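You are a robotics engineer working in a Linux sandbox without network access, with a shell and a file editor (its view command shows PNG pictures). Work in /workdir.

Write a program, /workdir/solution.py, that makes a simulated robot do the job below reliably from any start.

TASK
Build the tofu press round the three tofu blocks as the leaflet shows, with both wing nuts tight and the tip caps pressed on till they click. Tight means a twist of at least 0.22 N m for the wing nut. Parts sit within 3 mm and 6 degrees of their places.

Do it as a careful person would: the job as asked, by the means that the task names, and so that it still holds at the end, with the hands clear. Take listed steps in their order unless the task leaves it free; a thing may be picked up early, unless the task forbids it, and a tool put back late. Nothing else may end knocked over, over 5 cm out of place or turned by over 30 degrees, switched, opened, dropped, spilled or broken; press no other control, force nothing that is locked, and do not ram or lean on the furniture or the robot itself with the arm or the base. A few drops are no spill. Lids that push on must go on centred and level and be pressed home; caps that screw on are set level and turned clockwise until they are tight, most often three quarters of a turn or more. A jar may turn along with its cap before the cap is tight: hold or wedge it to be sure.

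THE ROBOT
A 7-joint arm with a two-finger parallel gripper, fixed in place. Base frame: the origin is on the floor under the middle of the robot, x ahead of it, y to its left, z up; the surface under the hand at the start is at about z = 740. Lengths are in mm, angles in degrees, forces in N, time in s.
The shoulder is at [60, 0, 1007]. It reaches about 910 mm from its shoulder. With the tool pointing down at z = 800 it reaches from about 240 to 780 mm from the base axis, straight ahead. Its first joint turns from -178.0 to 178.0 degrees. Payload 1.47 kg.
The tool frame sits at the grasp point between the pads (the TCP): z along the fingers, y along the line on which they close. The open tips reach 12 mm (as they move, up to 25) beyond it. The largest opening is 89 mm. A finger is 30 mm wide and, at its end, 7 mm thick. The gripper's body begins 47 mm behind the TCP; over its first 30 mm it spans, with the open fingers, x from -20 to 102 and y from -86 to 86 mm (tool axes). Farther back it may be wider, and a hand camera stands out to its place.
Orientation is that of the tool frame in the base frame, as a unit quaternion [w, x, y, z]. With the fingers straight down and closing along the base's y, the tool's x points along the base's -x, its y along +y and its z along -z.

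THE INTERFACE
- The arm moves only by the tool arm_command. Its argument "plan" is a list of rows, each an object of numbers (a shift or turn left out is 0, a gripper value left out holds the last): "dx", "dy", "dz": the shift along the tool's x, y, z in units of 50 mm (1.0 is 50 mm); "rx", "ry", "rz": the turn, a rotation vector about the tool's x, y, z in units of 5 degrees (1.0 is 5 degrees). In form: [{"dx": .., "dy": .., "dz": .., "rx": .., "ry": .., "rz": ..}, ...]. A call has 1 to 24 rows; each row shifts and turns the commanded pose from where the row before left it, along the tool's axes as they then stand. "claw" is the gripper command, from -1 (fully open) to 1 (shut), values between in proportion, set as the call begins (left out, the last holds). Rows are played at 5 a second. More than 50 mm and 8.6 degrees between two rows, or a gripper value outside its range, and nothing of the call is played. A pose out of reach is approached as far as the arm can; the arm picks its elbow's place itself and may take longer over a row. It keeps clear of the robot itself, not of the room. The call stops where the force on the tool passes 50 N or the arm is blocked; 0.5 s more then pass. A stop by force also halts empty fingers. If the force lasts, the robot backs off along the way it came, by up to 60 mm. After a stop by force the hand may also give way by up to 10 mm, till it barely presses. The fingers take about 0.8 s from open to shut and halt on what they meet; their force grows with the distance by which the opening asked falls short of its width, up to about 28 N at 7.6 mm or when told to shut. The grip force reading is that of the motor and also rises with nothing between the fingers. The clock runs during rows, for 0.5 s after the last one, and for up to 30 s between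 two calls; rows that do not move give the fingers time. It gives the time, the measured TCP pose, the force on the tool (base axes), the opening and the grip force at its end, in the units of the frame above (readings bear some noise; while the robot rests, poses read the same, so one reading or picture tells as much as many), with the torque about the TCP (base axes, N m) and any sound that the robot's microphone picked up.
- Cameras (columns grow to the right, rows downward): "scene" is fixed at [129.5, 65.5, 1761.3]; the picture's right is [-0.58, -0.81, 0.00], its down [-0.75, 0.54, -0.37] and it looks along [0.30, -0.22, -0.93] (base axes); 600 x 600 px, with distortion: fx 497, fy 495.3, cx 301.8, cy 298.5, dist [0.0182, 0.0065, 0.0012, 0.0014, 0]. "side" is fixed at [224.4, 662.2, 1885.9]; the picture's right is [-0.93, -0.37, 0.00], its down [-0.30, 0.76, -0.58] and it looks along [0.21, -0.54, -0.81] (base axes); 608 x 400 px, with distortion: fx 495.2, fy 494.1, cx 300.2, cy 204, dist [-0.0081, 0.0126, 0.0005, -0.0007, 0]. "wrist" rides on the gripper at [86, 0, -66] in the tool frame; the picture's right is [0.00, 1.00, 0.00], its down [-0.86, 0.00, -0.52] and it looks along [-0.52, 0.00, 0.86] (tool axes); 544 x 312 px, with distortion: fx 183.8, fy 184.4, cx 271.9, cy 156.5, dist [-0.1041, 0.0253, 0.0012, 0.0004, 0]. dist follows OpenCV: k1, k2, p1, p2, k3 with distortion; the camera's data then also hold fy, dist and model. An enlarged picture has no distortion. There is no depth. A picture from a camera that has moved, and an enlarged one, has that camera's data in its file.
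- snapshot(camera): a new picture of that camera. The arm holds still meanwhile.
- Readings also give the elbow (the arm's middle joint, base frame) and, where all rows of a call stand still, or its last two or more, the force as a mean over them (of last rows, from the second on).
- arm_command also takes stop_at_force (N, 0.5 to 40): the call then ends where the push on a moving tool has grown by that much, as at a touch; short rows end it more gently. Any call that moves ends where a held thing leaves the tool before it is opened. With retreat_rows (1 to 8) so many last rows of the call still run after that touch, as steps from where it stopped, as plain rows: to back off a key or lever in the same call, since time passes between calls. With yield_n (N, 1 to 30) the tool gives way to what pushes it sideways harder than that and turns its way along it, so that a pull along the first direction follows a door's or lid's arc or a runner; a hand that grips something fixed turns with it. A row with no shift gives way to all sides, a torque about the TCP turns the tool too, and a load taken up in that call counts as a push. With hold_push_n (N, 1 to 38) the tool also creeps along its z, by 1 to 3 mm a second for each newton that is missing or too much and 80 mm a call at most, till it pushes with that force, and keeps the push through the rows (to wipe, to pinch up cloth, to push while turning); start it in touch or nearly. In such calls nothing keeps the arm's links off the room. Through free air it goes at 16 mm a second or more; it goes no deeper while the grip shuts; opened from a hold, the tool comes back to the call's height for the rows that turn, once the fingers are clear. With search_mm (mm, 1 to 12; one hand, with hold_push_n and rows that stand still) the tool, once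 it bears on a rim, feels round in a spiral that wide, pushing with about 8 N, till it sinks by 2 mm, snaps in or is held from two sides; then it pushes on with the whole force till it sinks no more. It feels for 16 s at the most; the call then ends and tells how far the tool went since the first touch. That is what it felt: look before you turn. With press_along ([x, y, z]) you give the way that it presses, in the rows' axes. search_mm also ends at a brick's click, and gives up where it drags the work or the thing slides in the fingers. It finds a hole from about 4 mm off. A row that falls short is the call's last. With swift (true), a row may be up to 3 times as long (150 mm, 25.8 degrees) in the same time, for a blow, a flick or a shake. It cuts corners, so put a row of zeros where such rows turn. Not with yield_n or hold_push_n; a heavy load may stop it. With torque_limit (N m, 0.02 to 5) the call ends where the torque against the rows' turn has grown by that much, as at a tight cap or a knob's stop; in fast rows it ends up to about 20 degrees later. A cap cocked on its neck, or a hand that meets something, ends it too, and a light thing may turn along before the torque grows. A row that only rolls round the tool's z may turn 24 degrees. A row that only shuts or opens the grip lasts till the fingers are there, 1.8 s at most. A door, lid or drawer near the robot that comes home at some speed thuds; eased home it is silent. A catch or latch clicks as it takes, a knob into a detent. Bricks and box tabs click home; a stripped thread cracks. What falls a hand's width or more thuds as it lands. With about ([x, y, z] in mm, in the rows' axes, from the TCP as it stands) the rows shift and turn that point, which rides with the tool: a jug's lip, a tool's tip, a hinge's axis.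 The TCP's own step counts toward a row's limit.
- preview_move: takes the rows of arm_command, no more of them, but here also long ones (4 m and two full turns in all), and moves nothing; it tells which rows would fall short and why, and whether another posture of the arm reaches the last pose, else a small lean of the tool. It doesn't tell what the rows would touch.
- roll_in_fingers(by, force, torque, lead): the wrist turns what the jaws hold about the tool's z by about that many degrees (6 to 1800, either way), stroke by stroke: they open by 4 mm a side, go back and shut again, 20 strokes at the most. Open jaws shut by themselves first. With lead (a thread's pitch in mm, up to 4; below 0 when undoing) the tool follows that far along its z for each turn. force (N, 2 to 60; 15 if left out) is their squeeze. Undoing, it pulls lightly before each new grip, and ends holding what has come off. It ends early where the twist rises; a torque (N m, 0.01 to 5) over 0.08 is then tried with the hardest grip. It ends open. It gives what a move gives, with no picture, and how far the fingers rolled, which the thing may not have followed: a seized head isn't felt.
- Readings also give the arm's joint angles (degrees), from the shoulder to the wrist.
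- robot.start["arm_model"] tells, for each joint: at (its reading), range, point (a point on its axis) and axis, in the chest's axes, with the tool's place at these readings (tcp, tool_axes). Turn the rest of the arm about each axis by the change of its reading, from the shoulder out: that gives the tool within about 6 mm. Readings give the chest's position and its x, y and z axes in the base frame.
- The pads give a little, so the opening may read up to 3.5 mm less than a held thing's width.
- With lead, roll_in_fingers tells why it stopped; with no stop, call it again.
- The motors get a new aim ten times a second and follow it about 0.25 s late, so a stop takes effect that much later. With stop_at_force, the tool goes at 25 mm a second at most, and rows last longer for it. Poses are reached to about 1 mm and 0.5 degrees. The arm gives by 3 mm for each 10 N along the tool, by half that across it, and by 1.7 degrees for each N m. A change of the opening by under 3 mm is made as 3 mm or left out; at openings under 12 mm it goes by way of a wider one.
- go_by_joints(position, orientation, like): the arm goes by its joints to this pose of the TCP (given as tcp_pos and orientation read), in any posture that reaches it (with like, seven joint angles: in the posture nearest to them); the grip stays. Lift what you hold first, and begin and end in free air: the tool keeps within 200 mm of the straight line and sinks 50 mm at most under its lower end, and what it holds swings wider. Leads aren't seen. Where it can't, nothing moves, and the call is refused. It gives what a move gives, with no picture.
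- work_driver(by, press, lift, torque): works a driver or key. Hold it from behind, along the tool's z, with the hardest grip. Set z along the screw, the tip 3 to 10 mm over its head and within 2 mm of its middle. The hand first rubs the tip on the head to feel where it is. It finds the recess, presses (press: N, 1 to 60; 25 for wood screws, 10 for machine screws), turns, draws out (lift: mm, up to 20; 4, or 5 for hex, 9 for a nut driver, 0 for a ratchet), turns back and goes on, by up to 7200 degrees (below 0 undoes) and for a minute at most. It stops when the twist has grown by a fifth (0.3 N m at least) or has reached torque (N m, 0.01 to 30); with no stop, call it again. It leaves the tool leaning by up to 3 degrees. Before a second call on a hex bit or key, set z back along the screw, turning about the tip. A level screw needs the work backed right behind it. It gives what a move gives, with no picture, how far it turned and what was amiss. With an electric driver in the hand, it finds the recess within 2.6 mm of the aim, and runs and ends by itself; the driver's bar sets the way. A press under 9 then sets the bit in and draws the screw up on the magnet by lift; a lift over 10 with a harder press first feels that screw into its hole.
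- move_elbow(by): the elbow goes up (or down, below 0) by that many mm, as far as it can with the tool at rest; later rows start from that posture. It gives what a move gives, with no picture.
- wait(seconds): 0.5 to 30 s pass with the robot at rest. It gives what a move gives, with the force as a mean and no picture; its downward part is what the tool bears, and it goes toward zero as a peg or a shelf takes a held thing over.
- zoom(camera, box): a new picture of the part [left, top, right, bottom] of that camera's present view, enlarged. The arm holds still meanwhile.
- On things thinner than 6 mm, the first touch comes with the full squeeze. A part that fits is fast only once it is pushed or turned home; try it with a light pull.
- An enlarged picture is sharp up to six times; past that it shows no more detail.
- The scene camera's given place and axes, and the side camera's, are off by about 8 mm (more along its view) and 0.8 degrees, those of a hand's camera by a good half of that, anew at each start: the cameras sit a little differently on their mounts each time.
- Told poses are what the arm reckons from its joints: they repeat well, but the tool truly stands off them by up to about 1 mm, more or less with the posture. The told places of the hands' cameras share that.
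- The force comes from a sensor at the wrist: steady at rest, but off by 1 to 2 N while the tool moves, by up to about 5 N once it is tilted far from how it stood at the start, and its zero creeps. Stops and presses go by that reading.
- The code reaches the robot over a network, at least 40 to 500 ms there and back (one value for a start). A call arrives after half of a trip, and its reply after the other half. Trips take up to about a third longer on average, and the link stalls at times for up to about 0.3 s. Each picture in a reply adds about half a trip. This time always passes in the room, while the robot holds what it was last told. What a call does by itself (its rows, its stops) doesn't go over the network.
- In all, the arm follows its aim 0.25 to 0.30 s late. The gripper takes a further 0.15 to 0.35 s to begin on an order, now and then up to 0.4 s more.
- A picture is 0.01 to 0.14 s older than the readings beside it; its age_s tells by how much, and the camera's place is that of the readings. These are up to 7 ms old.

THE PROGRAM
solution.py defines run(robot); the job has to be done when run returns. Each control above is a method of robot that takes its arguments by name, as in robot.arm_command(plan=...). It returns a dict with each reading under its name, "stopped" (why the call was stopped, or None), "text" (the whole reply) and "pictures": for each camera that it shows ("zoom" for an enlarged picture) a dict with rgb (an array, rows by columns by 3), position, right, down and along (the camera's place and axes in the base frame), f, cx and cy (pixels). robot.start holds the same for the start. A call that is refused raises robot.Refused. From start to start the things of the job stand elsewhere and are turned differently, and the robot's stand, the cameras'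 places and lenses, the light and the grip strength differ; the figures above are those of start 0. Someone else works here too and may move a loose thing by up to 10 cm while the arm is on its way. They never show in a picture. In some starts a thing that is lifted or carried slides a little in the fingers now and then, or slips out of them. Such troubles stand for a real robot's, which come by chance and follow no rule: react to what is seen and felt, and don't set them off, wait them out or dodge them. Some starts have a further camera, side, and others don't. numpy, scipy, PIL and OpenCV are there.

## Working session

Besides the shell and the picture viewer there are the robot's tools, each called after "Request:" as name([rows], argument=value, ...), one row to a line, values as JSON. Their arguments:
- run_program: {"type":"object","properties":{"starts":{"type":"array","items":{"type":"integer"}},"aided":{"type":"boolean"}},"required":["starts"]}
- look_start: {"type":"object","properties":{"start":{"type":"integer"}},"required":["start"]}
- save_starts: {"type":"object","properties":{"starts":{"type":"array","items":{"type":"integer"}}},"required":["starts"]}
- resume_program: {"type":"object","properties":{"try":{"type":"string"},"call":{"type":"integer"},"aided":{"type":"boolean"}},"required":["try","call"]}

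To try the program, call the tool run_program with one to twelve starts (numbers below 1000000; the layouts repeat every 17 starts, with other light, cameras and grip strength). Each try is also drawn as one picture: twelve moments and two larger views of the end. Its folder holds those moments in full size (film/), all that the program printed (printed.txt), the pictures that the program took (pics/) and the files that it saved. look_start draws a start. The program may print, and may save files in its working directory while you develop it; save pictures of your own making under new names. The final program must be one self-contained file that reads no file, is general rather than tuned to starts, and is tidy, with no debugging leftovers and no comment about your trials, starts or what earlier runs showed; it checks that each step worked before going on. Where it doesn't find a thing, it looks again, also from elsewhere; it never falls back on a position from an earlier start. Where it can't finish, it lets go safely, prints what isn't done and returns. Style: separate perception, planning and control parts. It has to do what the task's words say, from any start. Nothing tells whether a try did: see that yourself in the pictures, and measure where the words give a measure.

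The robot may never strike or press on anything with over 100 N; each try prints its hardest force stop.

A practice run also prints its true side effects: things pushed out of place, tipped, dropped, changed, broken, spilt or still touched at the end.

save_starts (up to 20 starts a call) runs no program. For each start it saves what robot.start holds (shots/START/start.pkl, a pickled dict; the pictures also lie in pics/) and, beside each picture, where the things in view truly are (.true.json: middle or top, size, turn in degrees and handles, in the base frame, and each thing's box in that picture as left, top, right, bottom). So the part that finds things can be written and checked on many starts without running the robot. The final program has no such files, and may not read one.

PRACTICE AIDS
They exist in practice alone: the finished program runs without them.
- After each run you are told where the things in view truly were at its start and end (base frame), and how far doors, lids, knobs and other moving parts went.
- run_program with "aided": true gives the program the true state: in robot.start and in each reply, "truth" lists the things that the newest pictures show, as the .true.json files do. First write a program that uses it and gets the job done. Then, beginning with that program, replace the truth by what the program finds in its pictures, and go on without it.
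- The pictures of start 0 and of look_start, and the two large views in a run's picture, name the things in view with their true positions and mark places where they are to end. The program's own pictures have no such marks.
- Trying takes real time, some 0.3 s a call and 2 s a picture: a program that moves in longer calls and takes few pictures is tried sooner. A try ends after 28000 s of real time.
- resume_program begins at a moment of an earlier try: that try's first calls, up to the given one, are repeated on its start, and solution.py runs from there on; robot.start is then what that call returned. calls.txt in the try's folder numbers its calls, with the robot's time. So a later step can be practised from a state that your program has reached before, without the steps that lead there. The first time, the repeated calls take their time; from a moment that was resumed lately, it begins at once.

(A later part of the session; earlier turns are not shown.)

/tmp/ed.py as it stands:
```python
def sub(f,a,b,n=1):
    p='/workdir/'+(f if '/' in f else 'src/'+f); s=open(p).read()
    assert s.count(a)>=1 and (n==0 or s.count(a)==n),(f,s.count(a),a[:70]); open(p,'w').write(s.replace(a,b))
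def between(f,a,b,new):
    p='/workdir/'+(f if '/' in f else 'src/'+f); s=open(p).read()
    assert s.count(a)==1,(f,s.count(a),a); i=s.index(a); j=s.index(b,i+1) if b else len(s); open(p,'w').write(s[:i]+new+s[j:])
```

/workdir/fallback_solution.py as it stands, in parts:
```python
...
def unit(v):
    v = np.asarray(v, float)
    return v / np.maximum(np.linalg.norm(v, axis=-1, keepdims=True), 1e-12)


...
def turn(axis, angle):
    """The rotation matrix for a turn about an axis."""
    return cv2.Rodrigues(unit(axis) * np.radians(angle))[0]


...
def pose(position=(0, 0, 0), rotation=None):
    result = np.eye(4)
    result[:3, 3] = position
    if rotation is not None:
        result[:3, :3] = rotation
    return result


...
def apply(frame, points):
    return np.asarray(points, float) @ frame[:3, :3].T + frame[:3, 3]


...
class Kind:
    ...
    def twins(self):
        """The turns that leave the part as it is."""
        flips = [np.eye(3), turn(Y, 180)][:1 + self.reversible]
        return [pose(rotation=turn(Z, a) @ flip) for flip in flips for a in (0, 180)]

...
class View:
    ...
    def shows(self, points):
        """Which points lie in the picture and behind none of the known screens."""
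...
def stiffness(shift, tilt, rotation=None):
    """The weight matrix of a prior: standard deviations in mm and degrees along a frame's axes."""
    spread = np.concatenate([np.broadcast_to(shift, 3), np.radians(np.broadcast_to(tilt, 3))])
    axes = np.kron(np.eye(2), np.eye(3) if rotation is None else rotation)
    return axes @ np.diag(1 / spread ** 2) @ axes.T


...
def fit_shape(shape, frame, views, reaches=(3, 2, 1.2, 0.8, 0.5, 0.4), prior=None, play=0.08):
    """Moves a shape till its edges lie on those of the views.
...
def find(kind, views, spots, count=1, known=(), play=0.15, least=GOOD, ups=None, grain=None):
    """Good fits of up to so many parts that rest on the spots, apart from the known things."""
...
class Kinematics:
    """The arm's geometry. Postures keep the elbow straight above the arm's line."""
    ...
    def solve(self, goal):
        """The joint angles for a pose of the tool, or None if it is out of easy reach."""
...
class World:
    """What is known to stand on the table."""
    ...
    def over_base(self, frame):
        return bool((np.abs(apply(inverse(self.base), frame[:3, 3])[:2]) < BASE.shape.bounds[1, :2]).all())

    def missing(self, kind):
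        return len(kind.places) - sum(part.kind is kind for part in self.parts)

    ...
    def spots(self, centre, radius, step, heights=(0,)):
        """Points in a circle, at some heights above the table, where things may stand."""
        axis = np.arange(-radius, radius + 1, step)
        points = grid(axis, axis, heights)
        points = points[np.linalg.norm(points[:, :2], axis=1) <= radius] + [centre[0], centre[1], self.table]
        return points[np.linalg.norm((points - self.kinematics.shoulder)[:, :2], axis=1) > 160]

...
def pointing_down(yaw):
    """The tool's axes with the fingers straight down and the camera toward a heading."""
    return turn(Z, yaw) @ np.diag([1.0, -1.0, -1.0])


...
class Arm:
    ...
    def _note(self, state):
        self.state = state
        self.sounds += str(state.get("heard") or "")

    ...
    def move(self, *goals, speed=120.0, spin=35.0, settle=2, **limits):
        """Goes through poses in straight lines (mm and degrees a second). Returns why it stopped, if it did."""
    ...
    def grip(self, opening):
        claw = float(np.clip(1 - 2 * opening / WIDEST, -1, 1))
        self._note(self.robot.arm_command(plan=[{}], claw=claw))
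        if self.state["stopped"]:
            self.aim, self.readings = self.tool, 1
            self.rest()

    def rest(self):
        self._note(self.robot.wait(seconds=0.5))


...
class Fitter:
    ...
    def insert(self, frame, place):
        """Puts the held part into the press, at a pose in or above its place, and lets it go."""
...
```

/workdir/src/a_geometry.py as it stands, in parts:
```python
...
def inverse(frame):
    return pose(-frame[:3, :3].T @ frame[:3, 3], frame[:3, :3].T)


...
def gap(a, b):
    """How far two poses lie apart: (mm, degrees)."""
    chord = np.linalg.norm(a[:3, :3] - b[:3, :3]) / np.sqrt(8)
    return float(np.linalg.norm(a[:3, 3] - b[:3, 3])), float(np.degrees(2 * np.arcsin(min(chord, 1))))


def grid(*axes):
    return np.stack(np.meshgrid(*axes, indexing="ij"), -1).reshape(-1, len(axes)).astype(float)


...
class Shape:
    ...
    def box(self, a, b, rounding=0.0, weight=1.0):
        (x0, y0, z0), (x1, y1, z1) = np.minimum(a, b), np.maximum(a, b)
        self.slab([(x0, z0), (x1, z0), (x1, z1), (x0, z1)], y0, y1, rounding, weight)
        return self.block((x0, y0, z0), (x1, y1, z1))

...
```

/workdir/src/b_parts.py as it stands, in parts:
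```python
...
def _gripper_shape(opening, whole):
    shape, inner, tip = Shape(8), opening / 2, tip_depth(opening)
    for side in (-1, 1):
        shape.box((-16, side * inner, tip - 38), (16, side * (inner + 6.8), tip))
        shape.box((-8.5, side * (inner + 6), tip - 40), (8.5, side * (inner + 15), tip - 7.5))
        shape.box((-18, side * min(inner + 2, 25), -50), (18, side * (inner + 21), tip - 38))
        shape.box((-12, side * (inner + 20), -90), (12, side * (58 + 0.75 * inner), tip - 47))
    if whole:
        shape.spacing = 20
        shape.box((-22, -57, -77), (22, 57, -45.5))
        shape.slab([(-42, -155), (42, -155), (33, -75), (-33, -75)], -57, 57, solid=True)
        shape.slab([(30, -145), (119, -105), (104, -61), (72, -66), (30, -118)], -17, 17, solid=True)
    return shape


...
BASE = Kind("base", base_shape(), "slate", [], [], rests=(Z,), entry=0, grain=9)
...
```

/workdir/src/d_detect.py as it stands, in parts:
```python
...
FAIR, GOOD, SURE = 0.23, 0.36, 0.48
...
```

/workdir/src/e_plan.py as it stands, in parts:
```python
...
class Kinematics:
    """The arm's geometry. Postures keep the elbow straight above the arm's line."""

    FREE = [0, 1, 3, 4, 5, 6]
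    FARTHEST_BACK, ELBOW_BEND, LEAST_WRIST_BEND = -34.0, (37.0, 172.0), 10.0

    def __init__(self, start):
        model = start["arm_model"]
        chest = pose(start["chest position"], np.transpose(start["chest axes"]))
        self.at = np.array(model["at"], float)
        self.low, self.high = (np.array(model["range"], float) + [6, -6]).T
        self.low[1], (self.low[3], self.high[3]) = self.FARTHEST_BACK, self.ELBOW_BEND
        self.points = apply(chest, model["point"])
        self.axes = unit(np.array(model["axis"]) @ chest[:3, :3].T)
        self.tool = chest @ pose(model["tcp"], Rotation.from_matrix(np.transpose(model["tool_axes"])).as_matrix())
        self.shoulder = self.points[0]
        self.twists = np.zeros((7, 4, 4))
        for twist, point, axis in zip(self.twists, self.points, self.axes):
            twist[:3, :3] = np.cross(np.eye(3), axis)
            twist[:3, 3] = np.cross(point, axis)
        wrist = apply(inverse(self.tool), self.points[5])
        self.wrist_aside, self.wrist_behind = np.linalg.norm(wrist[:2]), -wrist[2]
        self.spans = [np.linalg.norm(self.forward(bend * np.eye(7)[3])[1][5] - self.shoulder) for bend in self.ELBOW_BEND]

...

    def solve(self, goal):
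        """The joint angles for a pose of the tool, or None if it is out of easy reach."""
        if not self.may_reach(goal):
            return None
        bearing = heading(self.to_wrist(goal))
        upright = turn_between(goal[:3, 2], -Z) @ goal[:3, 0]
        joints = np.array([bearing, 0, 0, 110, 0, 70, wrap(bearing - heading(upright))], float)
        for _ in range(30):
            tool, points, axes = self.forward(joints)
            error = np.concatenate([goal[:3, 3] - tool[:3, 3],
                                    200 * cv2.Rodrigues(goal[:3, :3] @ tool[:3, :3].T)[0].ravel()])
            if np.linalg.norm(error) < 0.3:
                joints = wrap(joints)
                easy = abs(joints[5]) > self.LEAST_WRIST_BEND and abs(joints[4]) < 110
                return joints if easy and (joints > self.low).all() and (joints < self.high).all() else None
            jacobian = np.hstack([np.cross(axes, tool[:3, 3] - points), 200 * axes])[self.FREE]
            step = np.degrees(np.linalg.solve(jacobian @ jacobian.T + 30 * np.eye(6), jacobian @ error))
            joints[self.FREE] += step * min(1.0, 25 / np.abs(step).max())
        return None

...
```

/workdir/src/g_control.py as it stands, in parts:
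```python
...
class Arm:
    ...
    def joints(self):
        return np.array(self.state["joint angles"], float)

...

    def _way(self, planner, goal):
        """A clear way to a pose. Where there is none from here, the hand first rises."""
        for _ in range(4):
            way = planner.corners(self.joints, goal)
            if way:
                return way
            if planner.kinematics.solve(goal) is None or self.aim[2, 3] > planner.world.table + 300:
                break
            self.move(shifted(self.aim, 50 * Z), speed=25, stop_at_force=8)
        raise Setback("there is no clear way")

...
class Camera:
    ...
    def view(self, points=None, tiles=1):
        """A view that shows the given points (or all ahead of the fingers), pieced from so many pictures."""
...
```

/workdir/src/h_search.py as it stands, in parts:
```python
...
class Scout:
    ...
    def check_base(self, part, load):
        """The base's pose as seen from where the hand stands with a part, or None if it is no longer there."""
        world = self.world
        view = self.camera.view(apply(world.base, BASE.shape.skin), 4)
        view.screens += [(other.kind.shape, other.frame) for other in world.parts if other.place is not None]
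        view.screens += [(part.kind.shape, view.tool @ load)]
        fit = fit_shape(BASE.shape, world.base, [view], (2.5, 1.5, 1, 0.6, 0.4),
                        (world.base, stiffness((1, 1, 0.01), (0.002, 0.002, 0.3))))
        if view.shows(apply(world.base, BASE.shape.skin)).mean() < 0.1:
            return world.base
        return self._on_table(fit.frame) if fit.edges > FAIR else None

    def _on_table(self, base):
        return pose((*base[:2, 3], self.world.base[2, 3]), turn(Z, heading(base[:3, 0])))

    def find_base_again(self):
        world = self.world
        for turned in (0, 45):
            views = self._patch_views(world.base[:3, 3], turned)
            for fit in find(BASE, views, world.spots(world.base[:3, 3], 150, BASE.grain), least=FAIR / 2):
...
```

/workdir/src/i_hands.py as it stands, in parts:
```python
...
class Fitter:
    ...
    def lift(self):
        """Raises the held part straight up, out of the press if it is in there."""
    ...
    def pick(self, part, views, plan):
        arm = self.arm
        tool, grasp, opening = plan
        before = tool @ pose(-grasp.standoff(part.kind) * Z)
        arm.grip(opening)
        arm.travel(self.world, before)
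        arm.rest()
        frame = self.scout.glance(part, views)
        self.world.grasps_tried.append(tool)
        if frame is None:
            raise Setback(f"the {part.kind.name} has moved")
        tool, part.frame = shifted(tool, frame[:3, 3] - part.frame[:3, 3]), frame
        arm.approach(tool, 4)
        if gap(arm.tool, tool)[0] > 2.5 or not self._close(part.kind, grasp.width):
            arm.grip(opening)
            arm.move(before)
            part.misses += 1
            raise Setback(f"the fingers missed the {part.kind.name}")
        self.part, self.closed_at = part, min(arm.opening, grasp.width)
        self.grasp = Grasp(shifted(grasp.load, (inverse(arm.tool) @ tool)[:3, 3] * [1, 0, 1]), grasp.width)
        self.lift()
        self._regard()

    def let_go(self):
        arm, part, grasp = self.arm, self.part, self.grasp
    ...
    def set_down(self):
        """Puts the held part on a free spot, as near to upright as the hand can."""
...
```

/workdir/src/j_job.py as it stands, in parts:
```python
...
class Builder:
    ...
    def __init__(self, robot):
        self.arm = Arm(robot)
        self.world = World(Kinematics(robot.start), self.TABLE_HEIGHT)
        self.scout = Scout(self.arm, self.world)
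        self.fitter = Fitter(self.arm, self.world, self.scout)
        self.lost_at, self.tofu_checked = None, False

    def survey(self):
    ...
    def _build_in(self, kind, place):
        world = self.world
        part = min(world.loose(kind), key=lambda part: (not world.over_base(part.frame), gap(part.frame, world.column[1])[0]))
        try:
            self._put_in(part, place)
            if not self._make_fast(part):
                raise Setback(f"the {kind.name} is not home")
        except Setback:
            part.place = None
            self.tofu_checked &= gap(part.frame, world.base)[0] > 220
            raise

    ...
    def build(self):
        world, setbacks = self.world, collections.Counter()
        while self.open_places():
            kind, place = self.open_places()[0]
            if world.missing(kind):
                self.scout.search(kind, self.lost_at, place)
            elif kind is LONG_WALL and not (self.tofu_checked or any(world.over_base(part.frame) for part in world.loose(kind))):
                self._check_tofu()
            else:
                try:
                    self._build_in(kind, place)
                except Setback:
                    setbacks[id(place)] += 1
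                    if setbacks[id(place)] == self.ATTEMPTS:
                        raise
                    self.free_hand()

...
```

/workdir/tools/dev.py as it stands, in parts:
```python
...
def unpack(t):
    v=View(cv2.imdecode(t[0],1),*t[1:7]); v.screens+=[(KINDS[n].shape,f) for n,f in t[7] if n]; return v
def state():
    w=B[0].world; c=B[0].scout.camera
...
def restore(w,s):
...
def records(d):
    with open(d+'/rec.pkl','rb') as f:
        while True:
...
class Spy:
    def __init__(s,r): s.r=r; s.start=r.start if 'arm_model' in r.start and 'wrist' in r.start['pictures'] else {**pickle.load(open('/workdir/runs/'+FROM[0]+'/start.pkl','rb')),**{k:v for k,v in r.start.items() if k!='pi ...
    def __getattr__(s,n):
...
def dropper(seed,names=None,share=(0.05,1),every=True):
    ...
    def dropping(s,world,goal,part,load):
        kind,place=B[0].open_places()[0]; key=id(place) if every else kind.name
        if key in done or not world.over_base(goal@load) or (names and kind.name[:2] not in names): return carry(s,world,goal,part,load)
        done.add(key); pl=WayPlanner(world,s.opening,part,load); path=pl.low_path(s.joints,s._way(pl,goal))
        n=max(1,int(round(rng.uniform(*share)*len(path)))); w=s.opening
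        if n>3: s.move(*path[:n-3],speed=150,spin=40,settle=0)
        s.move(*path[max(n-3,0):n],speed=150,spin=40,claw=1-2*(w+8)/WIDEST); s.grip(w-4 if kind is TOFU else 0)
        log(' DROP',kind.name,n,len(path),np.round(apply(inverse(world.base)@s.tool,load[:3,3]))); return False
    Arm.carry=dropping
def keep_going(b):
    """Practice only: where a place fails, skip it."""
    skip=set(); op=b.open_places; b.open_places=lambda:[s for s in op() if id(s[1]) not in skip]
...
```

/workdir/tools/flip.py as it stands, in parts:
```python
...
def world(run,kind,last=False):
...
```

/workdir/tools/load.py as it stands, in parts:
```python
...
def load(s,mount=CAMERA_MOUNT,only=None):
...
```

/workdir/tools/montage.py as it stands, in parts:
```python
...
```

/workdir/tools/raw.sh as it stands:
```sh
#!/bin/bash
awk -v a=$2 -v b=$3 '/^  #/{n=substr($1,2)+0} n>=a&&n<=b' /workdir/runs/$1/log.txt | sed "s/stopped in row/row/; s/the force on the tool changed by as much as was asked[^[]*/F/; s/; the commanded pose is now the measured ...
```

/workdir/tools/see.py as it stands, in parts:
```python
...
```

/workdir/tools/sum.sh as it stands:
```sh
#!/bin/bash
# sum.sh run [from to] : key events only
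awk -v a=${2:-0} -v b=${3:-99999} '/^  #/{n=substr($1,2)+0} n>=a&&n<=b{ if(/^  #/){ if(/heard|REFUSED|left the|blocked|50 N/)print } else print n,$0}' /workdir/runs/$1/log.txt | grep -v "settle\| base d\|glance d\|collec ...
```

View /tmp/m.png

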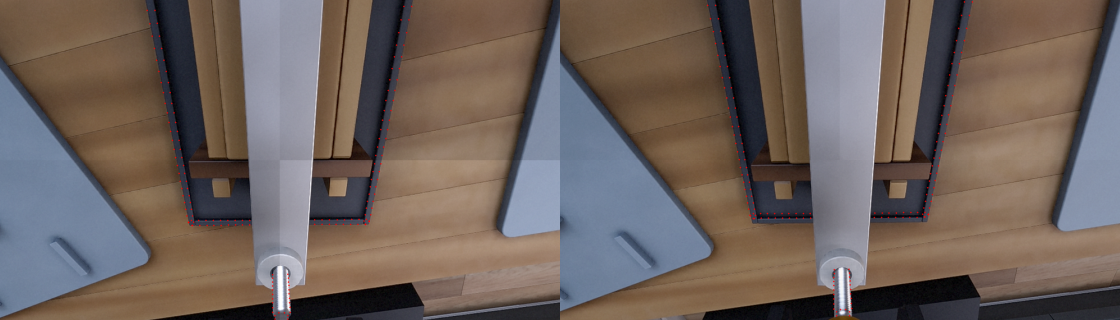

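```bash
cd /workdir && cat > solution.py <<'EOF'
import sys; sys.path.insert(0,'/workdir/tools')
from dev import *
def run(robot):
    arm=Arm(robot); k=Kinematics(robot.start); k.low[1]=-80; k.spans[1]-=60
    print(robot.start['arm_model']['range'])
    def go(t,j):
        o=np.roll(Rotation.from_matrix(t[:3,:3]).as_quat(),1)
        try: arm._note(robot.go_by_joints(position=t[:3,3].tolist(),orientation=o.tolist(),like=j.tolist())); arm.aim=arm.tool; return np.int_(arm.joints)[:5]
        except robot.Refused as e: return 'REF'
    for b in (-50,-20,0,20,50):
        out=[]
        for r in (300,265,240,215,195):
            t=pose(k.shoulder*[1,1,0]+turn(Z,b)@[r,0,915],pointing_down(b)); j=k.solve(t)
            out.append(f'{r}: {None if j is None else int(j[1])} {None if j is None else go(t,j)}')
        print(b,*out)
    t=pose((560,-100,950),pointing_down(-10)); print(go(t,k.solve(t)),arm.state['elbow'])
    arm.move(t@pose(rotation=turn(Z,-80)),t@pose(rotation=turn(Z,-160))); print(np.int_(arm.joints),arm.state['elbow'])
    arm.move(t@pose(rotation=turn(Z,-200))); print(np.int_(arm.joints),arm.state['elbow'])
    arm.move(t@pose(rotation=turn(Z,-150))); print(np.int_(arm.joints),arm.state['elbow'])
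    for by in (-100,300):
        a=arm.tool; c=arm.state['clock']; arm._note(robot.move_elbow(by=by)); print(np.int_(arm.joints),arm.state['elbow'],gap(a,arm.tool),arm.state['clock']-c,arm.state['stopped'])
EOF
```

```text
(no output)
```

Request:
run_program(starts=[122], aided=true)

```text
start 122: the program ran to its end; ended at 51 s after 32 calls; force stops 0; side effects: none; picture: runs/026_start122/film.png
truly, at the start (base frame, mm): tofu press base middle [517.0, 364.0, 815.0], turned -38.0 degrees; drain plate middle [653.0, 175.0, 755.0], turned -45.0 degrees; tofu block middle [738.0, 259.0, 771.0], turned -53.0 degrees; tofu block middle [747.0, 190.0, 771.0], turned -45.0 degrees; tofu block middle [881.0, 182.0, 761.0], turned -45.0 degrees; long wall middle [279.0, 599.0, 780.0], turned -37.0 degrees; short wall middle [206.0, 504.0, 780.0], turned -37.0 degrees; long wall middle [315.0, 647.0, 780.0], turned -37.0 degrees; short wall middle [242.0, 551.0, 780.0], turned -37.0 degrees; press block middle [789.0, 58.0, 766.0], turned -145.0 degrees; cross bar middle [170.0, 456.0, 764.0], turned -37.0 degrees; nylon washer middle [740.0, -45.0, 744.0], turned -42.0 degrees; nylon washer middle [491.0, 55.0, 751.0], turned 83.0 degrees; wing nut middle [568.0, 67.0, 760.0], turned -45.0 degrees; tip cap middle [630.0, -68.0, 758.0], turned 126.0 degrees; wing nut middle [677.0, 15.0, 760.0], turned -96.0 degrees
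truly, at the end (base frame, mm): tofu press base middle [517.0, 364.0, 815.0], turned -38.0 degrees; drain plate middle [653.0, 175.0, 755.0], turned -45.0 degrees; tofu block middle [738.0, 259.0, 771.0], turned -53.0 degrees; tofu block middle [747.0, 190.0, 771.0], turned -45.0 degrees; tofu block middle [881.0, 182.0, 761.0], turned -45.0 degrees; long wall middle [279.0, 599.0, 780.0], turned -37.0 degrees; short wall middle [206.0, 504.0, 780.0], turned -37.0 degrees; long wall middle [315.0, 647.0, 780.0], turned -37.0 degrees; short wall middle [242.0, 551.0, 780.0], turned -37.0 degrees; press block middle [789.0, 58.0, 766.0], turned -145.0 degrees; cross bar middle [170.0, 456.0, 764.0], turned -37.0 degrees; nylon washer middle [740.0, -45.0, 744.0], turned -42.0 degrees; nylon washer middle [491.0, 55.0, 751.0], turned 83.0 degrees; wing nut middle [568.0, 67.0, 760.0], turned -45.0 degrees; tip cap middle [630.0, -68.0, 758.0], turned 126.0 degrees; wing nut middle [677.0, 15.0, 760.0], turned -96.0 degrees
[[-175.0, 175.0], [-116.0, 118.0], [-175.0, 175.0], [-3.0, 181.0], [-175.0, 175.0], [-95.0, 178.0], [-175.0, 175.0]]
-50 300: -30 [-50 -30   0 153   0] 265: -39 [-49 -39   0 159   0] 240: -46 REF 215: -54 REF 195: -60 REF
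-20 300: -30 [-19 -31   0 154   0] 265: -39 [-19 -40   0 160   0] 240: -46 [-19 -46   0 163   0] 215: -54 [-19 -54   0 166   0] 195: -60 [-19 -61   0 169   0]
0 300: -30 [  0 -30   0 154   0] 265: -39 [  0 -39   0 159   0] 240: -46 [  0 -46   0 163   0] 215: -54 [  0 -54   0 166   0] 195: -60 [  0 -61   0 169   0]
20 300: -30 [ 19 -30   0 154   0] 265: -39 [ 19 -39   0 159   0] 240: -46 [ 19 -46   0 163   0] 215: -54 [ 19 -54   0 166   0] 195: -60 [ 19 -61   0 169   0]
50 300: -30 [ 48 -30   1 154   0] 265: -39 [ 48 -39   1 159   0] 240: -46 [ 48 -46   1 163   1] 215: -54 [ 48 -54   1 166   1] 195: -60 [ 48 -61   1 169   1]
[ -6   8  -4 109   0] [153.9, -15.0, 1289.0]
[ -16    8    4  109    0   62 -160] [152.9, -22.0, 1288.9]
[ -80   35   83  107  -36   72 -175] [140.0, -162.9, 1243.0]
[ -77   27   76  108  -28   67 -130] [140.0, -130.2, 1263.0]
[ -79   59   97  104  -58   88 -112] [157.0, -235.0, 1161.8] (0.3000000000000019, 0.11458825511244349) 1.5 None
[ -48   10   39  109   -7   62 -145] [148.0, -49.0, 1287.1] (0.5, 0.1620522509651067) 2.1000000000000014 None
```

```bash
cd /workdir && tools/sum.sh 025_start120 225 290 140; tools/sum.sh 025_start122 195 245 140;  tools/sum.sh 025_start123 235 280 140; tools/raw.sh 025_start120 250 272 | cut -c1-120
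```

```text
227 inspect tofu 0.67 (768.3 280.2 761.4 y36.7 t0.0) moved 0.7
227 plan tofu (763.4 276.5 773.6 y36.7 t10.0v) load[4. -0. 12.69] w50 open64
252 held tofu 0.46 d[-0.1 -0. -0.] r[-0. -0.03 0.01]
255 carried True [64. 30. -16. 98. -2. 52. 88.]
256 held tofu 0.56 d[-0.09 -0.12 0.] r[-0. -0.01 0.01]
270 feel tofu h18.9 calls 7 at [32.87 -1.98 65.88] aim [32.66 -0.36 47.]
272 held tofu 0.49 d[-4.24 0. 1.15] r[-0.04 -14.38 0.06]
272 SETBACK the tofu has slid in the fingers
280 carried True [26. 33. -2. 105. 8. 23. -13.]
281 held tofu 0.59 d[3.4 -0.16 -0.62] r[-0.05 15.11 0.02]
286 == tofu [33. 0.]
197 held tofu 0.57 d[-0.21 -0.08 -0.] r[0. 0.02 -0.01]
200 carried True [-2. 42. 44. 90. -20. 63. -98.]
201 held tofu 0.63 d[-0.11 -0.04 -0.] r[0. 0.04 -0.]
213 feel tofu h18.2 calls 7 at [-33.02 -1.2 65.19] aim [-33.14 -0.72 47.]
215 held tofu 0.41 d[-0.09 0.04 -0.] r[0. 0. -0.]
238 feel tofu h18.0 calls 17 at [-34.01 -1.7 65.07] aim [-33.44 -0.79 47.]
240 held tofu 0.51 d[-3.49 0.18 1.02] r[0.05 -10.36 -0.05]
240 SETBACK the tofu has slid in the fingers
235 held tofu 0.48 d[-0.04 -0.08 0.] r[0. -0.06 0.]
238 carried True [2. 17. 24. 120. 1. 38. -54.]
239 held tofu 0.68 d[-1.17 -0.27 0.98] r[0.02 0.98 -0.01]
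251 feel tofu h17.1 calls 7 at [-32.84 0.14 64.12] aim [-33.53 0.29 47.]
253 held tofu 0.41 d[0.03 -0.02 0.] r[0. -0.01 -0.]
276 feel tofu h16.9 calls 17 at [-33.01 -1.82 63.91] aim [-33.61 0.26 47.]
278 held tofu 0.48 d[-4.96 0. 0.97] r[0.01 -18.08 -0.]
278 SETBACK the tofu has slid in the fingers
 #250 wai t358 [763.0,277.0,774.2] F[-0.1,0.1,0.9] T-0.01 w45.6 g3.5 
 #251 arm5 t360 [763.1,277.4,798.6] F[-0.2,0.1,-0.7] T-0.01 w45.6 g2.7 
 #252 wai t361 [763.0,277.3,798.5] F[-0.2,0.0,-0.9] T-0.01 w45.6 g2.9 
 held tofu block 0.46 d[-0.1 -0. -0. ] r[-0. -0.03 0.0] 0.0s
 #254 arm24 t367 [539.3,413.2,915.4] F[-0.3,0.0,-0.9] T0.0 w45.6 g2.5 
 #255 arm10 t370 [459.2,432.1,849.6] F[-0.3,0.1,-1.0] T0.0 w45.6 g3.0 
 carried True [ 64. 30. -16. 98. -2. 52. 88.]
 #256 wai t371 [459.2,432.1,849.7] F[-0.3,0.0,-0.8] T0.0 w45.6 g2.6 
 held tofu block 0.56 d[-0.09 -0.12 0. ] r[-0. -0.01 0.0] 0.0s
 base d[-0.34 -0.35 -0. ] r[ 0. -0. -0.0]
 #261 arm4 t374 [460.1,432.3,848.6] F[-0.3,-0.1,-0.9] T0.01 w45.6 g2.1 
 #262 arm4 t375 [460.1,432.5,848.5] F[-0.3,0.1,-0.9] T0.01 w45.6 g2.8 
 #263 arm4 t377 [460.1,433.0,848.5] F[-0.4,0.0,-0.9] T0.01 w45.6 g2.3 
 settle d[-0.11 -0.24 0.1 ] r[-0.28 -0.03 0.0]
 #264 arm24 {sf: 2} t382 [460.4,433.0,819.0] F[-0.5,-0.1,0.0] T0.01 w45.6 g2.5 STOP row 24: F
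 #265 arm4 t384 [459.2,432.6,821.8] F[-0.2,0.0,-1.0] T0.0 w45.6 g2.6 
 #266 arm18 {sf: 2} t385 [459.3,433.3,819.0] F[-0.8,-0.4,-0.2] T0.04 w45.6 g2.5 STOP row 5: F
 #267 arm4 t387 [459.8,431.7,821.7] F[-0.4,0.0,-1.0] T0.01 w45.6 g2.8 
 #268 arm18 {sf: 2} t388 [459.5,431.3,819.3] F[-0.7,0.5,-0.1] T-0.01 w45.6 g2.9 STOP row 4: F
 #269 arm4 t390 [460.7,433.5,822.1] F[-0.2,0.0,-0.9] T0.0 w45.6 g2.3 
 #270 arm18 {sf: 2} t391 [460.8,434.1,819.5] F[-0.7,-0.3,0.0] T0.03 w45.6 g2.4 STOP row 5: F
 feel tofu block h18.9 calls 7 at [32.87 -1.98 65.8] aim [32.66 -0.36 47. ]
 #271 arm3 t393 [460.8,434.2,822.9] F[-0.4,0.0,-1.1] T0.0 w45.6 g2.5 
 #272 wai t394 [460.8,434.2,822.9] F[-0.4,0.0,-1.2] T-0.01 w45.6 g2.4 
 held tofu block 0.49 d[-4.24 0. 1.1] r[ -0.04 -14.38 0.0] 0.5s
 base d[-0.19 -0.31 -0. ] r[ 0. -0. -0.0]
 SETBACK the tofu block has slid in the fingers
```

```bash
cd /workdir && for d in runs/02[135]*; do awk -v d=${d#runs/} '/plan tofu/{p=$0} /feel tofu/{h=substr($4,2)+0; if(h>1.8||$6>1){sub(/.*y/,"",p); print d,p,$4,$6}}' $d/log.txt; done | tr -s ' ' | cut -c1-120; grep -h "feel tofu" runs/02[135]*/log.txt | wc -l; grep -h "plan tofu" runs/02[135]*/log.txt | sed 's/.* t\([0-9]*\)\.[0-9]v) load/\1 /; s/ open.*//' | tr -s ' ' | sort | uniq -c | sort -rn | head -12; python tools/see.py 520 025_120:272:held 025_123:253:held
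```

```text
021_start108 67.6 t10.0v) load[ 0. 0. 12.69] w50 open64 0.4s h-0.3 2
021_start108 81.8 t9.3v) load[-8. 0. 18.43] w50 open64 0.1s h-0.1 2
021_start108 -60.0 t0.0v) load[ 0. 0. 10.39] w50 open64 0.0s h0.3 2
021_start109 73.9 t10.0v) load[ 0. 0. 12.69] w50 open64 0.4s h0.2 2
021_start109 -60.2 t0.0v) load[ 0. 0. 10.39] w50 open64 0.0s h0.1 2
021_start109 -60.2 t0.0v) load[ 0. 0. 22.39] w50 open64 0.0s h0.4 2
021_start110 8.6 t10.0v) load[ 0. 0. 12.69] w50 open64 0.4s h0.0 2
021_start110 -21.5 t0.0v) load[ 0. 0. 10.39] w50 open64 0.0s h0.3 2
021_start110 -29.8 t2.7v) load[ 0. 0. 10.39] w50 open64 0.0s h-0.2 4
021_start110 -158.1 t0.0v) load[ 4. 0. 10.39] w50 open64 0.0s h0.2 2
021_start111 -40.8 t5.0v) load[ 4. 0. 23.62] w50 open64 0.4s h0.3 2
021_start111 0.4 t0.0v) load[ 0. 0. 10.39] w50 open64 0.0s h0.2 2
021_start111 -59.8 t0.0v) load[ 4. 0. 10.39] w50 open64 0.0s h0.1 2
021_start112 76.1 t17.0v) load[ 0. 0. 12.69] w50 open64 0.4s h-0.2 2
021_start112 -92.5 t0.0v) load[ 0. 0. 10.39] w50 open64 0.0s h-0.4 2
021_start112 -68.2 t0.0v) load[ 4. 0. 10.39] w50 open64 0.0s h0.1 2
021_start113 1.7 t10.0v) load[ 0. 0. 12.69] w50 open64 0.4s h0.1 2
021_start113 0.5 t5.0v) load[ 4. 0. 11.62] w50 open64 0.0s h13.8 8
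021_start113 -30.0 t0.0v) load[ 0. 0. 10.39] w50 open64 0.0s h-0.3 2
021_start113 -54.4 t15.0v) load[-8. 0. 24.43] w50 open64 0.1s h0.6 2
023_start114 77.6 t10.0v) load[ 0. -0. 12.69] w50 open64 0.1s h-0.0 2
023_start114 -36.6 t0.0v) load[ 0. -0. 10.39] w50 open64 0.0s h-0.2 2
023_start114 -119.7 t0.0v) load[-8. -0. 22.39] w50 open64 0.1s h-0.1 2
023_start115 12.2 t14.2v) load[ 4. -0. 23.62] w50 open64 0.1s h0.2 2
023_start115 29.6 t0.0v) load[ 4. -0. 10.39] w50 open64 0.0s h0.2 2
023_start115 30.2 t0.0v) load[ 0. -0. 10.39] w50 open64 0.0s h-0.5 2
023_start116 44.0 t13.6v) load[ 0. -0. 18.69] w50 open64 0.1s h-0.4 2
023_start116 -0.0 t0.0v) load[ 0. -0. 10.39] w50 open64 0.0s h0.5 2
023_start116 0.4 t0.0v) load[-8. -0. 22.39] w50 open64 0.1s h-0.4 2
023_start117 -59.8 t9.5v) load[ 0. -0. 12.69] w50 open64 0.1s h-0.6 2
023_start117 -108.5 t13.7v) load[-4. -0. 23.62] w50 open64 0.1s h37.3 7
023_start117 -108.5 t13.7v) load[-4. -0. 23.62] w50 open64 0.1s h0.5 2
023_start117 -2.9 t0.0v) load[ 0. -0. 10.39] w50 open64 0.0s h31.1 7
023_start117 -29.6 t0.8v) load[ 0. -0. 10.39] w50 open64 0.0s h0.1 2
023_start118 17.2 t15.0v) load[ 0. -0. 19.59] w50 open64 0.1s h-0.0 2
023_start118 55.6 t10.0v) load[ 4. -0. 12.69] w50 open64 0.0s h18.9 7
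023_start118 55.6 t10.0v) load[ 4. -0. 12.69] w50 open64 0.0s h19.3 17
023_start118 30.1 t0.0v) load[ 0. -0. 10.39] w50 open64 0.0s h0.5 2
023_start118 -59.9 t10.0v) load[ 4. -0. 12.69] w50 open64 0.1s h18.8 7
023_start118 -59.9 t10.0v) load[ 4. -0. 12.69] w50 open64 0.1s h18.6 17
023_start118 30.3 t0.0v) load[ 4. -0. 10.39] w50 open64 0.0s h-0.1 2
025_start120 -29.9 t10.0v) load[ 0. -0. 12.69] w50 open64 0.5s h-0.1 2
025_start120 81.7 t0.0v) load[ 4. -0. 10.39] w50 open64 0.0s h-0.2 2
025_start120 36.7 t10.0v) load[ 4. -0. 12.69] w50 open64 0.0s h18.9 7
025_start120 30.1 t0.0v) load[ 0. -0. 10.39] w50 open64 0.0s h-0.2 2
025_start121 -110.4 t10.0v) load[ 0. -0. 12.69] w50 open64 0.4s h0.3 2
025_start121 -18.3 t0.0v) load[-8. -0. 22.39] w50 open64 0.1s h0.3 2
025_start121 -78.5 t0.0v) load[ 0. -0. 10.39] w50 open64 0.0s h-0.3 2
025_start122 -45.0 t10.0v) load[ 0. -0. 12.69] w50 open64 0.4s h0.4 2
025_start122 -52.8 t10.1v) load[ 4. -0. 12.69] w50 open64 0.0s h18.2 7
025_start122 -52.8 t10.1v) load[ 4. -0. 12.69] w50 open64 0.0s h18.0 17
025_start122 -0.2 t0.0v) load[ 4. -0. 10.39] w50 open64 0.0s h0.2 2
025_start122 -90.0 t0.0v) load[ 0. -0. 10.39] w50 open64 0.0s h0.3 2
025_start123 16.5 t5.8v) load[ 6. -0. 16.01] w31 open45 0.4s h0.2 2
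025_start123 4.8 t10.0v) load[ 4. -0. 12.69] w50 open64 0.2s h17.1 7
025_start123 4.8 t10.0v) load[ 4. -0. 12.69] w50 open64 0.2s h16.9 17
025_start123 -0.6 t0.0v) load[ 0. -0. 10.39] w50 open64 0.0s h0.0 2
025_start123 89.4 t0.0v) load[ 4. -0. 10.39] w50 open64 0.0s h1.0 2
58
     11 10 [ 0. -0. 12.69] w50
     11 0 [ 0. -0. 10.39] w50
      7 0 [ 0. 0. 10.39] w50
      5 10 [ 4. -0. 12.69] w50
      5 0 [ 4. -0. 10.39] w50
      4 10 [ 0. 0. 12.69] w50
      3 0 [-8. -0. 22.39] w50
      3 0 [ 4. 0. 10.39] w50
      2 60 [-4. 0. 15.21] w50
      2 2 [ 0. 0. 10.39] w50
      1 9 [-8. 0. 18.43] w50
      1 9 [ 0. -0. 12.69] w50
```

View /tmp/m.png

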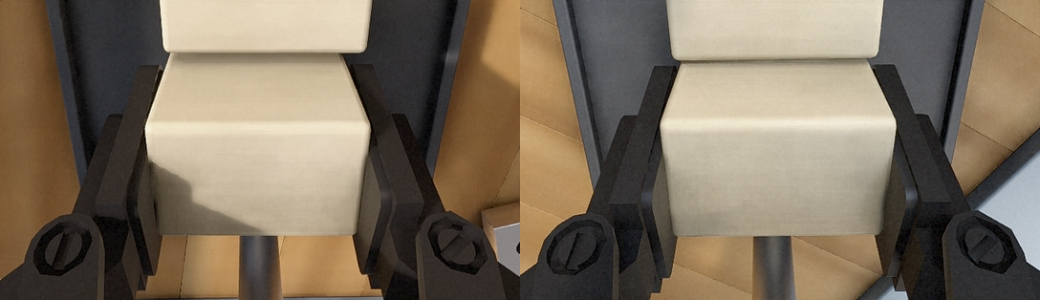

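```bash
cd /workdir && cat > solution.py <<'EOF'
import sys; sys.path.insert(0,'/workdir/tools')
from dev import *
def run(robot):
    arm=Arm(robot); k=Kinematics(robot.start); ims=[]
    s=robot.start['pictures']['scene']; eye=np.array(s['position'])
    p=np.array([620,-200,1150.]); d=unit(eye-p); z=unit(np.cross(Z,d)); z=z*np.sign(-z[1])
    for axes in ([np.cross(d,z),d,z],[np.cross(-d,z),-d,z],[-d,np.cross(z,-d),z]):
        t=pose(p+80*z,np.transpose(axes)); o=np.roll(Rotation.from_matrix(t[:3,:3]).as_quat(),1)
        try: arm._note(robot.go_by_joints(position=t[:3,3].tolist(),orientation=o.tolist()))
        except robot.Refused as e: print(e); continue
        arm.grip(46); arm.rest()
        l=np.array([s['right'],s['down'],s['along']])@(p-eye); u,v=s['f']*l[:2]/l[2]+[s['cx'],s['cy']]
        q=robot.zoom(camera='scene',box=[u-90,v-90,u+90,v+90])['pictures']['zoom']
        pickle.dump((dict(q),arm.tool),open(f'h{len(ims)}.pkl','wb')); ims.append(1)
EOF
```

```text
(no output)
```

Request:
run_program(starts=[0], aided=true)

```text
start 0: the program ran to its end; ended at 21 s after 12 calls; force stops 0; side effects: none; picture: runs/027_start0/film.png
truly, at the start (base frame, mm): tofu press base middle [543.0, -77.0, 815.0], turned 3.0 degrees; drain plate middle [488.0, -255.0, 755.0], turned -90.0 degrees; tofu block middle [594.0, -314.0, 771.0], turned 104.0 degrees; tofu block middle [750.0, -271.0, 761.0], turned -149.0 degrees; tofu block middle [604.0, -460.0, 761.0], turned -114.0 degrees; long wall middle [513.0, 210.0, 780.0], turned -88.0 degrees; short wall middle [393.0, 206.0, 780.0], turned -88.0 degrees; long wall middle [573.0, 213.0, 780.0], turned -88.0 degrees; short wall middle [453.0, 208.0, 780.0], turned -88.0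 degrees; press block middle [422.0, -466.0, 762.0], turned 142.0 degrees; cross bar middle [300.0, 175.0, 760.0], turned 107.0 degrees; nylon washer middle [445.0, -342.0, 754.0], turned 37.0 degrees; nylon washer middle [300.0, -349.0, 754.0], turned 161.0 degrees; wing nut middle [303.0, -449.0, 752.0], turned 85.0 degrees; tip cap middle [326.0, -268.0, 758.0], turned 117.0 degrees; wing nut middle [391.0, -278.0, 760.0], turned 176.0 degrees
truly, at the end (base frame, mm): tofu press base middle [543.0, -77.0, 815.0], turned 3.0 degrees; drain plate middle [488.0, -255.0, 755.0], turned -90.0 degrees; tofu block middle [594.0, -314.0, 771.0], turned 104.0 degrees; tofu block middle [750.0, -271.0, 761.0], turned -149.0 degrees; tofu block middle [604.0, -460.0, 761.0], turned -114.0 degrees; long wall middle [513.0, 210.0, 780.0], turned -88.0 degrees; short wall middle [393.0, 206.0, 780.0], turned -88.0 degrees; long wall middle [573.0, 213.0, 780.0], turned -88.0 degrees; short wall middle [453.0, 208.0, 780.0], turned -88.0 degrees; press block middle [422.0, -466.0, 762.0], turned 142.0 degrees; cross bar middle [300.0, 175.0, 760.0], turned 107.0 degrees; nylon washer middle [445.0, -342.0, 754.0], turned 37.0 degrees; nylon washer middle [300.0, -349.0, 754.0], turned 161.0 degrees; wing nut middle [303.0, -449.0, 752.0], turned 85.0 degrees; tip cap middle [326.0, -268.0, 758.0], turned 117.0 degrees; wing nut middle [391.0, -278.0, 760.0], turned 176.0 degrees
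```

```bash
cd /workdir && cat > /tmp/v.py <<'EOF'
import sys,glob; sys.path.insert(0,'/workdir/tools')
from dev import *
ims=[]
for f in sorted(glob.glob('/workdir/runs/027_start0/h*.pkl')):
    q,tool=pickle.load(open(f,'rb')); a=np.uint8(255*(q['rgb'][...,::-1]/255)**0.45).copy()
    R=np.array([q['right'],q['down'],q['along']])
    def pr(p): l=R@(apply(tool,p)-q['position']); return tuple(np.int32(q['f']*l[:2]/l[2]+[q['cx'],q['cy']]))
    ax=X if len(ims)<2 else Y
    for z in (22,-47,-80,-120,-160):
        for x in range(-80,81,20): cv2.circle(a,pr(ax*x+z*Z),2,(0,0,255) if x<0 else (0,255,0) if x else (255,0,0),-1)
    ims.append(cv2.resize(a,(400,400),interpolation=cv2.INTER_AREA))
cv2.imwrite('/tmp/m.png',np.hstack(ims))
EOF
python /tmp/v.py
```

```text
(no output)
```

View /tmp/m.png

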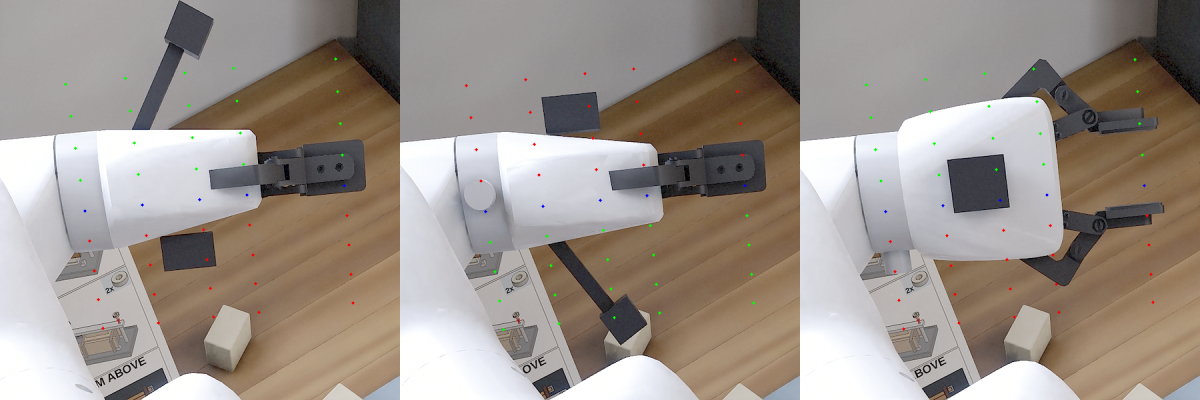

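```bash
cd /workdir && python - <<'EOF'
import sys; sys.path.insert(0,'tools')
from ed import *
sub('b_parts.py','''        shape.box((-22, -57, -77), (22, 57, -45.5))
''','''        shape.box((-22, -57, -77), (22, 57, -45.5)).box((-56, -18, -116), (-30, 18, -78))
''')
sub('e_plan.py','''    FARTHEST_BACK, ELBOW_BEND, LEAST_WRIST_BEND = -34.0, (37.0, 172.0), 10.0
''','''    ELBOW_BEND, LEAST_WRIST_BEND = (37.0, 172.0), 10.0
''')
sub('e_plan.py','''        self.low[1], (self.low[3], self.high[3]) = self.FARTHEST_BACK, self.ELBOW_BEND
''','''        self.low[3], self.high[3] = self.ELBOW_BEND
''')
sub('e_plan.py','''    def solve(self, goal):
        """The joint angles for a pose of the tool, or None if it is out of easy reach."""
''','''    def solve(self, goal):
        """The joint angles for a pose of the tool, or None if it is out of easy reach.

        Only straight ahead may the upper arm lean far back; to the sides the elbow would near the camera's mast.
        """
''')
sub('e_plan.py','''                easy = abs(joints[5]) > self.LEAST_WRIST_BEND and abs(joints[4]) < 110
''','''                farthest_back = np.interp(abs(joints[0]), (20, 45), (-55, -34))
                easy = joints[1] > farthest_back and abs(joints[4]) < 110 and abs(joints[5]) > self.LEAST_WRIST_BEND
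''')
sub('g_control.py','''    def _way(self, planner, goal):
        """A clear way to a pose. Where there is none from here, the hand first rises."""
        for _ in range(4):
''','''    def _raise_elbow(self):
        """Brings the elbow back up if straight moves have swung it aside."""
        if abs(self.joints[2]) > 50:
            self._note(self.robot.move_elbow(by=300))
            self.aim, self.readings = self.tool, 1

    def _way(self, planner, goal):
        """A clear way to a pose. Where there is none from here, the hand first rises."""
        self._raise_elbow()
        for _ in range(4):
''')
sub('g_control.py','''                return False
        if gap(self.tool, goal)[0] > 5:
''','''                return False
            self._raise_elbow()
        if gap(self.tool, goal)[0] > 5:
''')
between('h_search.py','''        fit = fit_shape(BASE.shape, world.base, [view], (2.5''','''    def _on_table''','''        if view.shows(apply(world.base, BASE.shape.skin)).mean() < 0.1:
            return world.base
        hold = stiffness((1, 1, 0.01), (0.002, 0.002, 0.3))
        starts = [world.base @ pose(shift) for shift in grid((0, -5, 5, -10, 10), (0, -5, 5, -10, 10), [0])]
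        fits = [fit_shape(BASE.shape, start, [view], (2.5, 1.5, 1, 0.6, 0.4), (start, hold)) for start in starts]
        best = max(fits, key=lambda fit: fit.edges)
        if fits[0].edges < max(FAIR, best.edges - 0.02) or gap(fits[0].frame, world.base)[0] > 2.5:
            return None
        return self._on_table(fits[0].frame)

''')
EOF
sed -n '/^class Shape/,$p' src/a_geometry.py | grep -n -A14 "def hull"; cat > /tmp/v.py <<'EOF'
import sys,glob; sys.path.insert(0,'/workdir/tools')
from dev import *
for d in sorted(glob.glob('/workdir/runs/02[135]*')):
  out=[]; n=0; t=time.process_time()
  for r in records(d):
    if r['tag']=='base':
        v=unpack(r['views'][-1]); b=r['before']; n+=1
        sh=v.shows(apply(b, BASE.shape.skin)).mean()
        if sh<0.1: out.append(f"{r['call']}:blind"); continue
        hold = stiffness((1, 1, 0.01), (0.002, 0.002, 0.3))
        starts = [b @ pose(shift) for shift in grid((0, -5, 5, -10, 10), (0, -5, 5, -10, 10), [0])]
        fits = [fit_shape(BASE.shape, start, [v], (2.5, 1.5, 1, 0.6, 0.4), (start, hold)) for start in starts]
        best = max((f for f in fits if gap(f.frame,fits[0].frame)[0]>2), key=lambda fit: fit.edges)
        if best.edges>fits[0].edges-0.03 or gap(fits[0].frame,b)[0]>1.3: out.append(f"{r['call']}:{fits[0].edges:.2f}{(inverse(b)@fits[0].frame)[:2,3].round(1)}/{best.edges:.2f}{np.int_((inverse(b)@best.frame)[:2,3].round())}".replace(' ',','))
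  print(d[-12:],n,f'{(time.process_time()-t)/n:.1f}s',*out[:6],flush=True)
EOF
python /tmp/v.py
```

```text
102:    def hull(self):
103-        """The skin, and points spread over the faces as well."""
104-        points, inside = [self.skin], grid(*[spaced(low, high, 6) for low, high in self.bounds.T])
105-        for normals, offsets in self.solids:
106-            beyond = inside @ normals.T - offsets
107-            near = np.abs(beyond.max(1) + 3) <= 3.01
108-            points.append((inside - normals[beyond.argmax(1)] * beyond.max(1, keepdims=True))[near])
109-        return np.vstack(points)
110-
111-    def distance(self, points):
112-        """About how far points (in the shape's frame) lie outside it; below 0 inside."""
113-        normals, offsets, firsts = self.planes
114-        return np.maximum.reduceat(normals @ points.T - offsets[:, None], firsts).min(0)
115-
116-    def touches(self, points, margin):
021_start108 17 0.6s 595:0.63[-0.3,-0.1]/0.61[-5,,0]
021_start109 13 0.6s 110:0.50[0.7,0.3]/0.53[-4,,0]
021_start110 18 0.6s
021_start111 17 0.6s 410:0.19[-0.3,,0.7]/0.35[,5,10]
021_start112 13 0.6s
021_start113 15 0.6s 109:0.52[-1.4,,0.3]/0.46[4,0] 755:0.62[-0.6,,0.,]/0.60[4,0]
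023_start114 18 0.5s 180:0.54[0.1,0.1]/0.51[4,0] 1147:0.59[-0.4,-0.1]/0.58[-4,,0] 1495:0.55[-0.4,-0.3]/0.53[-5,-4] 1510:blind 1535:blind 1864:blind
023_start115 16 0.5s
023_start116 58 0.5s 157:0.52[-0.5,,0.2]/0.55[5,0] 1282:0.56[,0.4,-1.8]/0.47[-4,-2] 1301:0.24[0.9,0.7]/0.54[,2,-3] 1328:0.22[0.6,0.6]/0.54[,1,-3] 1383:0.62[0.1,0.,]/0.60[-5,,0] 1401:0.62[,0.3,-0.1]/0.60[-5,,0]
023_start117 27 0.5s 183:0.35[0.1,0.1]/0.36[-4,,0] 201:0.36[1.1,0.1]/0.35[-4,,0] 227:0.32[,0.5,-0.2]/0.34[-4,,0] 516:0.51[-1.2,,0.6]/0.42[3,1] 1028:0.51[,1.3,-1.3]/0.29[,6,-1] 1120:0.50[-1.3,,1.6]/0.46[-6,,2]
023_start118 30 0.5s 179:0.48[-0.5,-0.5]/0.52[,4,-1]
025_start120 17 0.5s 949:0.47[-0.8,,1.3]/0.30[-5,,1]
025_start121 43 0.5s 899:0.61[-1.8,,0.2]/0.62[3,0] 1004:0.48[-0.,,-0.1]/0.57[5,0] 1019:0.50[-0.1,-0.1]/0.57[5,0] 1044:0.49[,0.,-0.]/0.57[5,0] 1109:0.50[,0.1,-0.2]/0.57[5,0] 1124:0.50[-0.3,-0.4]/0.58[5,0]
025_start122 20 0.5s 110:0.48[,0.6,-0.5]/0.46[-4,-1] 650:0.58[,0.4,-0.2]/0.56[5,0] 983:blind 998:blind
025_start123 21 0.5s
```

```bash
cd /workdir && python - <<'EOF'
import sys; sys.path.insert(0,'tools')
from ed import *
sub('h_search.py','best.edges - 0.02)','best.edges - 0.055)')
sub('i_hands.py','''                self.lift()
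                self.set_down()
                self.scout.find_base_again()
''','')
sub('j_job.py','''        self.lost_at, self.tofu_checked = None, False
''','''        self.lost_at, self.base_checked, self.tofu_checked = None, True, False
''')
sub('j_job.py','''            part.place = None
            self.tofu_checked &=''','''            part.place, self.base_checked = None, not world.over_base(part.frame)
            self.tofu_checked &=''')
sub('j_job.py','''            if world.missing(kind):
                self.scout.search''','''            if not self.base_checked:
                self.scout.find_base_again()
                self.base_checked = True
            elif world.missing(kind):
                self.scout.search''')
EOF
cat > /tmp/v.py <<'EOF'
import sys,glob; sys.path.insert(0,'/workdir/tools')
from dev import *
for d in sorted(glob.glob('/workdir/runs/02[135]*')):
  out=[]
  w=World(Kinematics(pickle.load(open(d+'/start.pkl','rb'))),740)
  for r in records(d):
    if r['tag']=='patch' and np.linalg.norm(r['centre'][:2]-r['state']['base'][:2,3])<70 and len(r['views'])>=2:
        restore(w,r['state']); vs=[unpack(v) for v in r['views'][-3:]]; t=time.process_time()
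        f=find(BASE, vs, w.spots(w.base[:3, 3]+[33,21,0], 150, BASE.grain), least=FAIR / 2)
        n=sum(p.place is not None for p in w.parts)
        if f:
            fr=min((f[0].frame @ twin for twin in BASE.twins()), key=lambda frame: gap(frame, w.base)[1])
            out.append(f"n{n}:{f[0].score:.2f}{(inverse(w.base)@fr)[:3,3].round(1)}".replace(' ',','))
        else: out.append(f'n{n}:NONE')
  print(d[-3:],*out[-5:],flush=True)
EOF
python /tmp/v.py
```

```text
108
109
110
111
112
113
114 n0:0.52[,0.,,,0.1,-0.1] n0:0.50[,0.1,-0.1,-0.1] n6:0.36[,0.3,-0.2,,0.,] n6:0.39[,0.3,,0.1,-0.,]
115 n0:0.46[,0.2,-0.4,,0.1] n0:0.45[-0.1,-0.3,,0.2] n6:0.35[,0.1,-0.1,,0.3]
116 n6:0.33[-0.,,-0.1,,0.2] n6:0.37[0.,,0.1,0.1] n7:0.21[,1.6,-0.7,-0.3] n7:0.17[,4.4,-0.2,-0.2] n7:0.32[-0.4,,0.1,,0.,]
117 n0:0.43[-0.8,-0.1,,0.3] n0:0.38[,0.1,-0.2,-1.3]
118 n9:NONE n11:NONE n11:NONE n11:NONE n11:NONE
120
121
122
123
```

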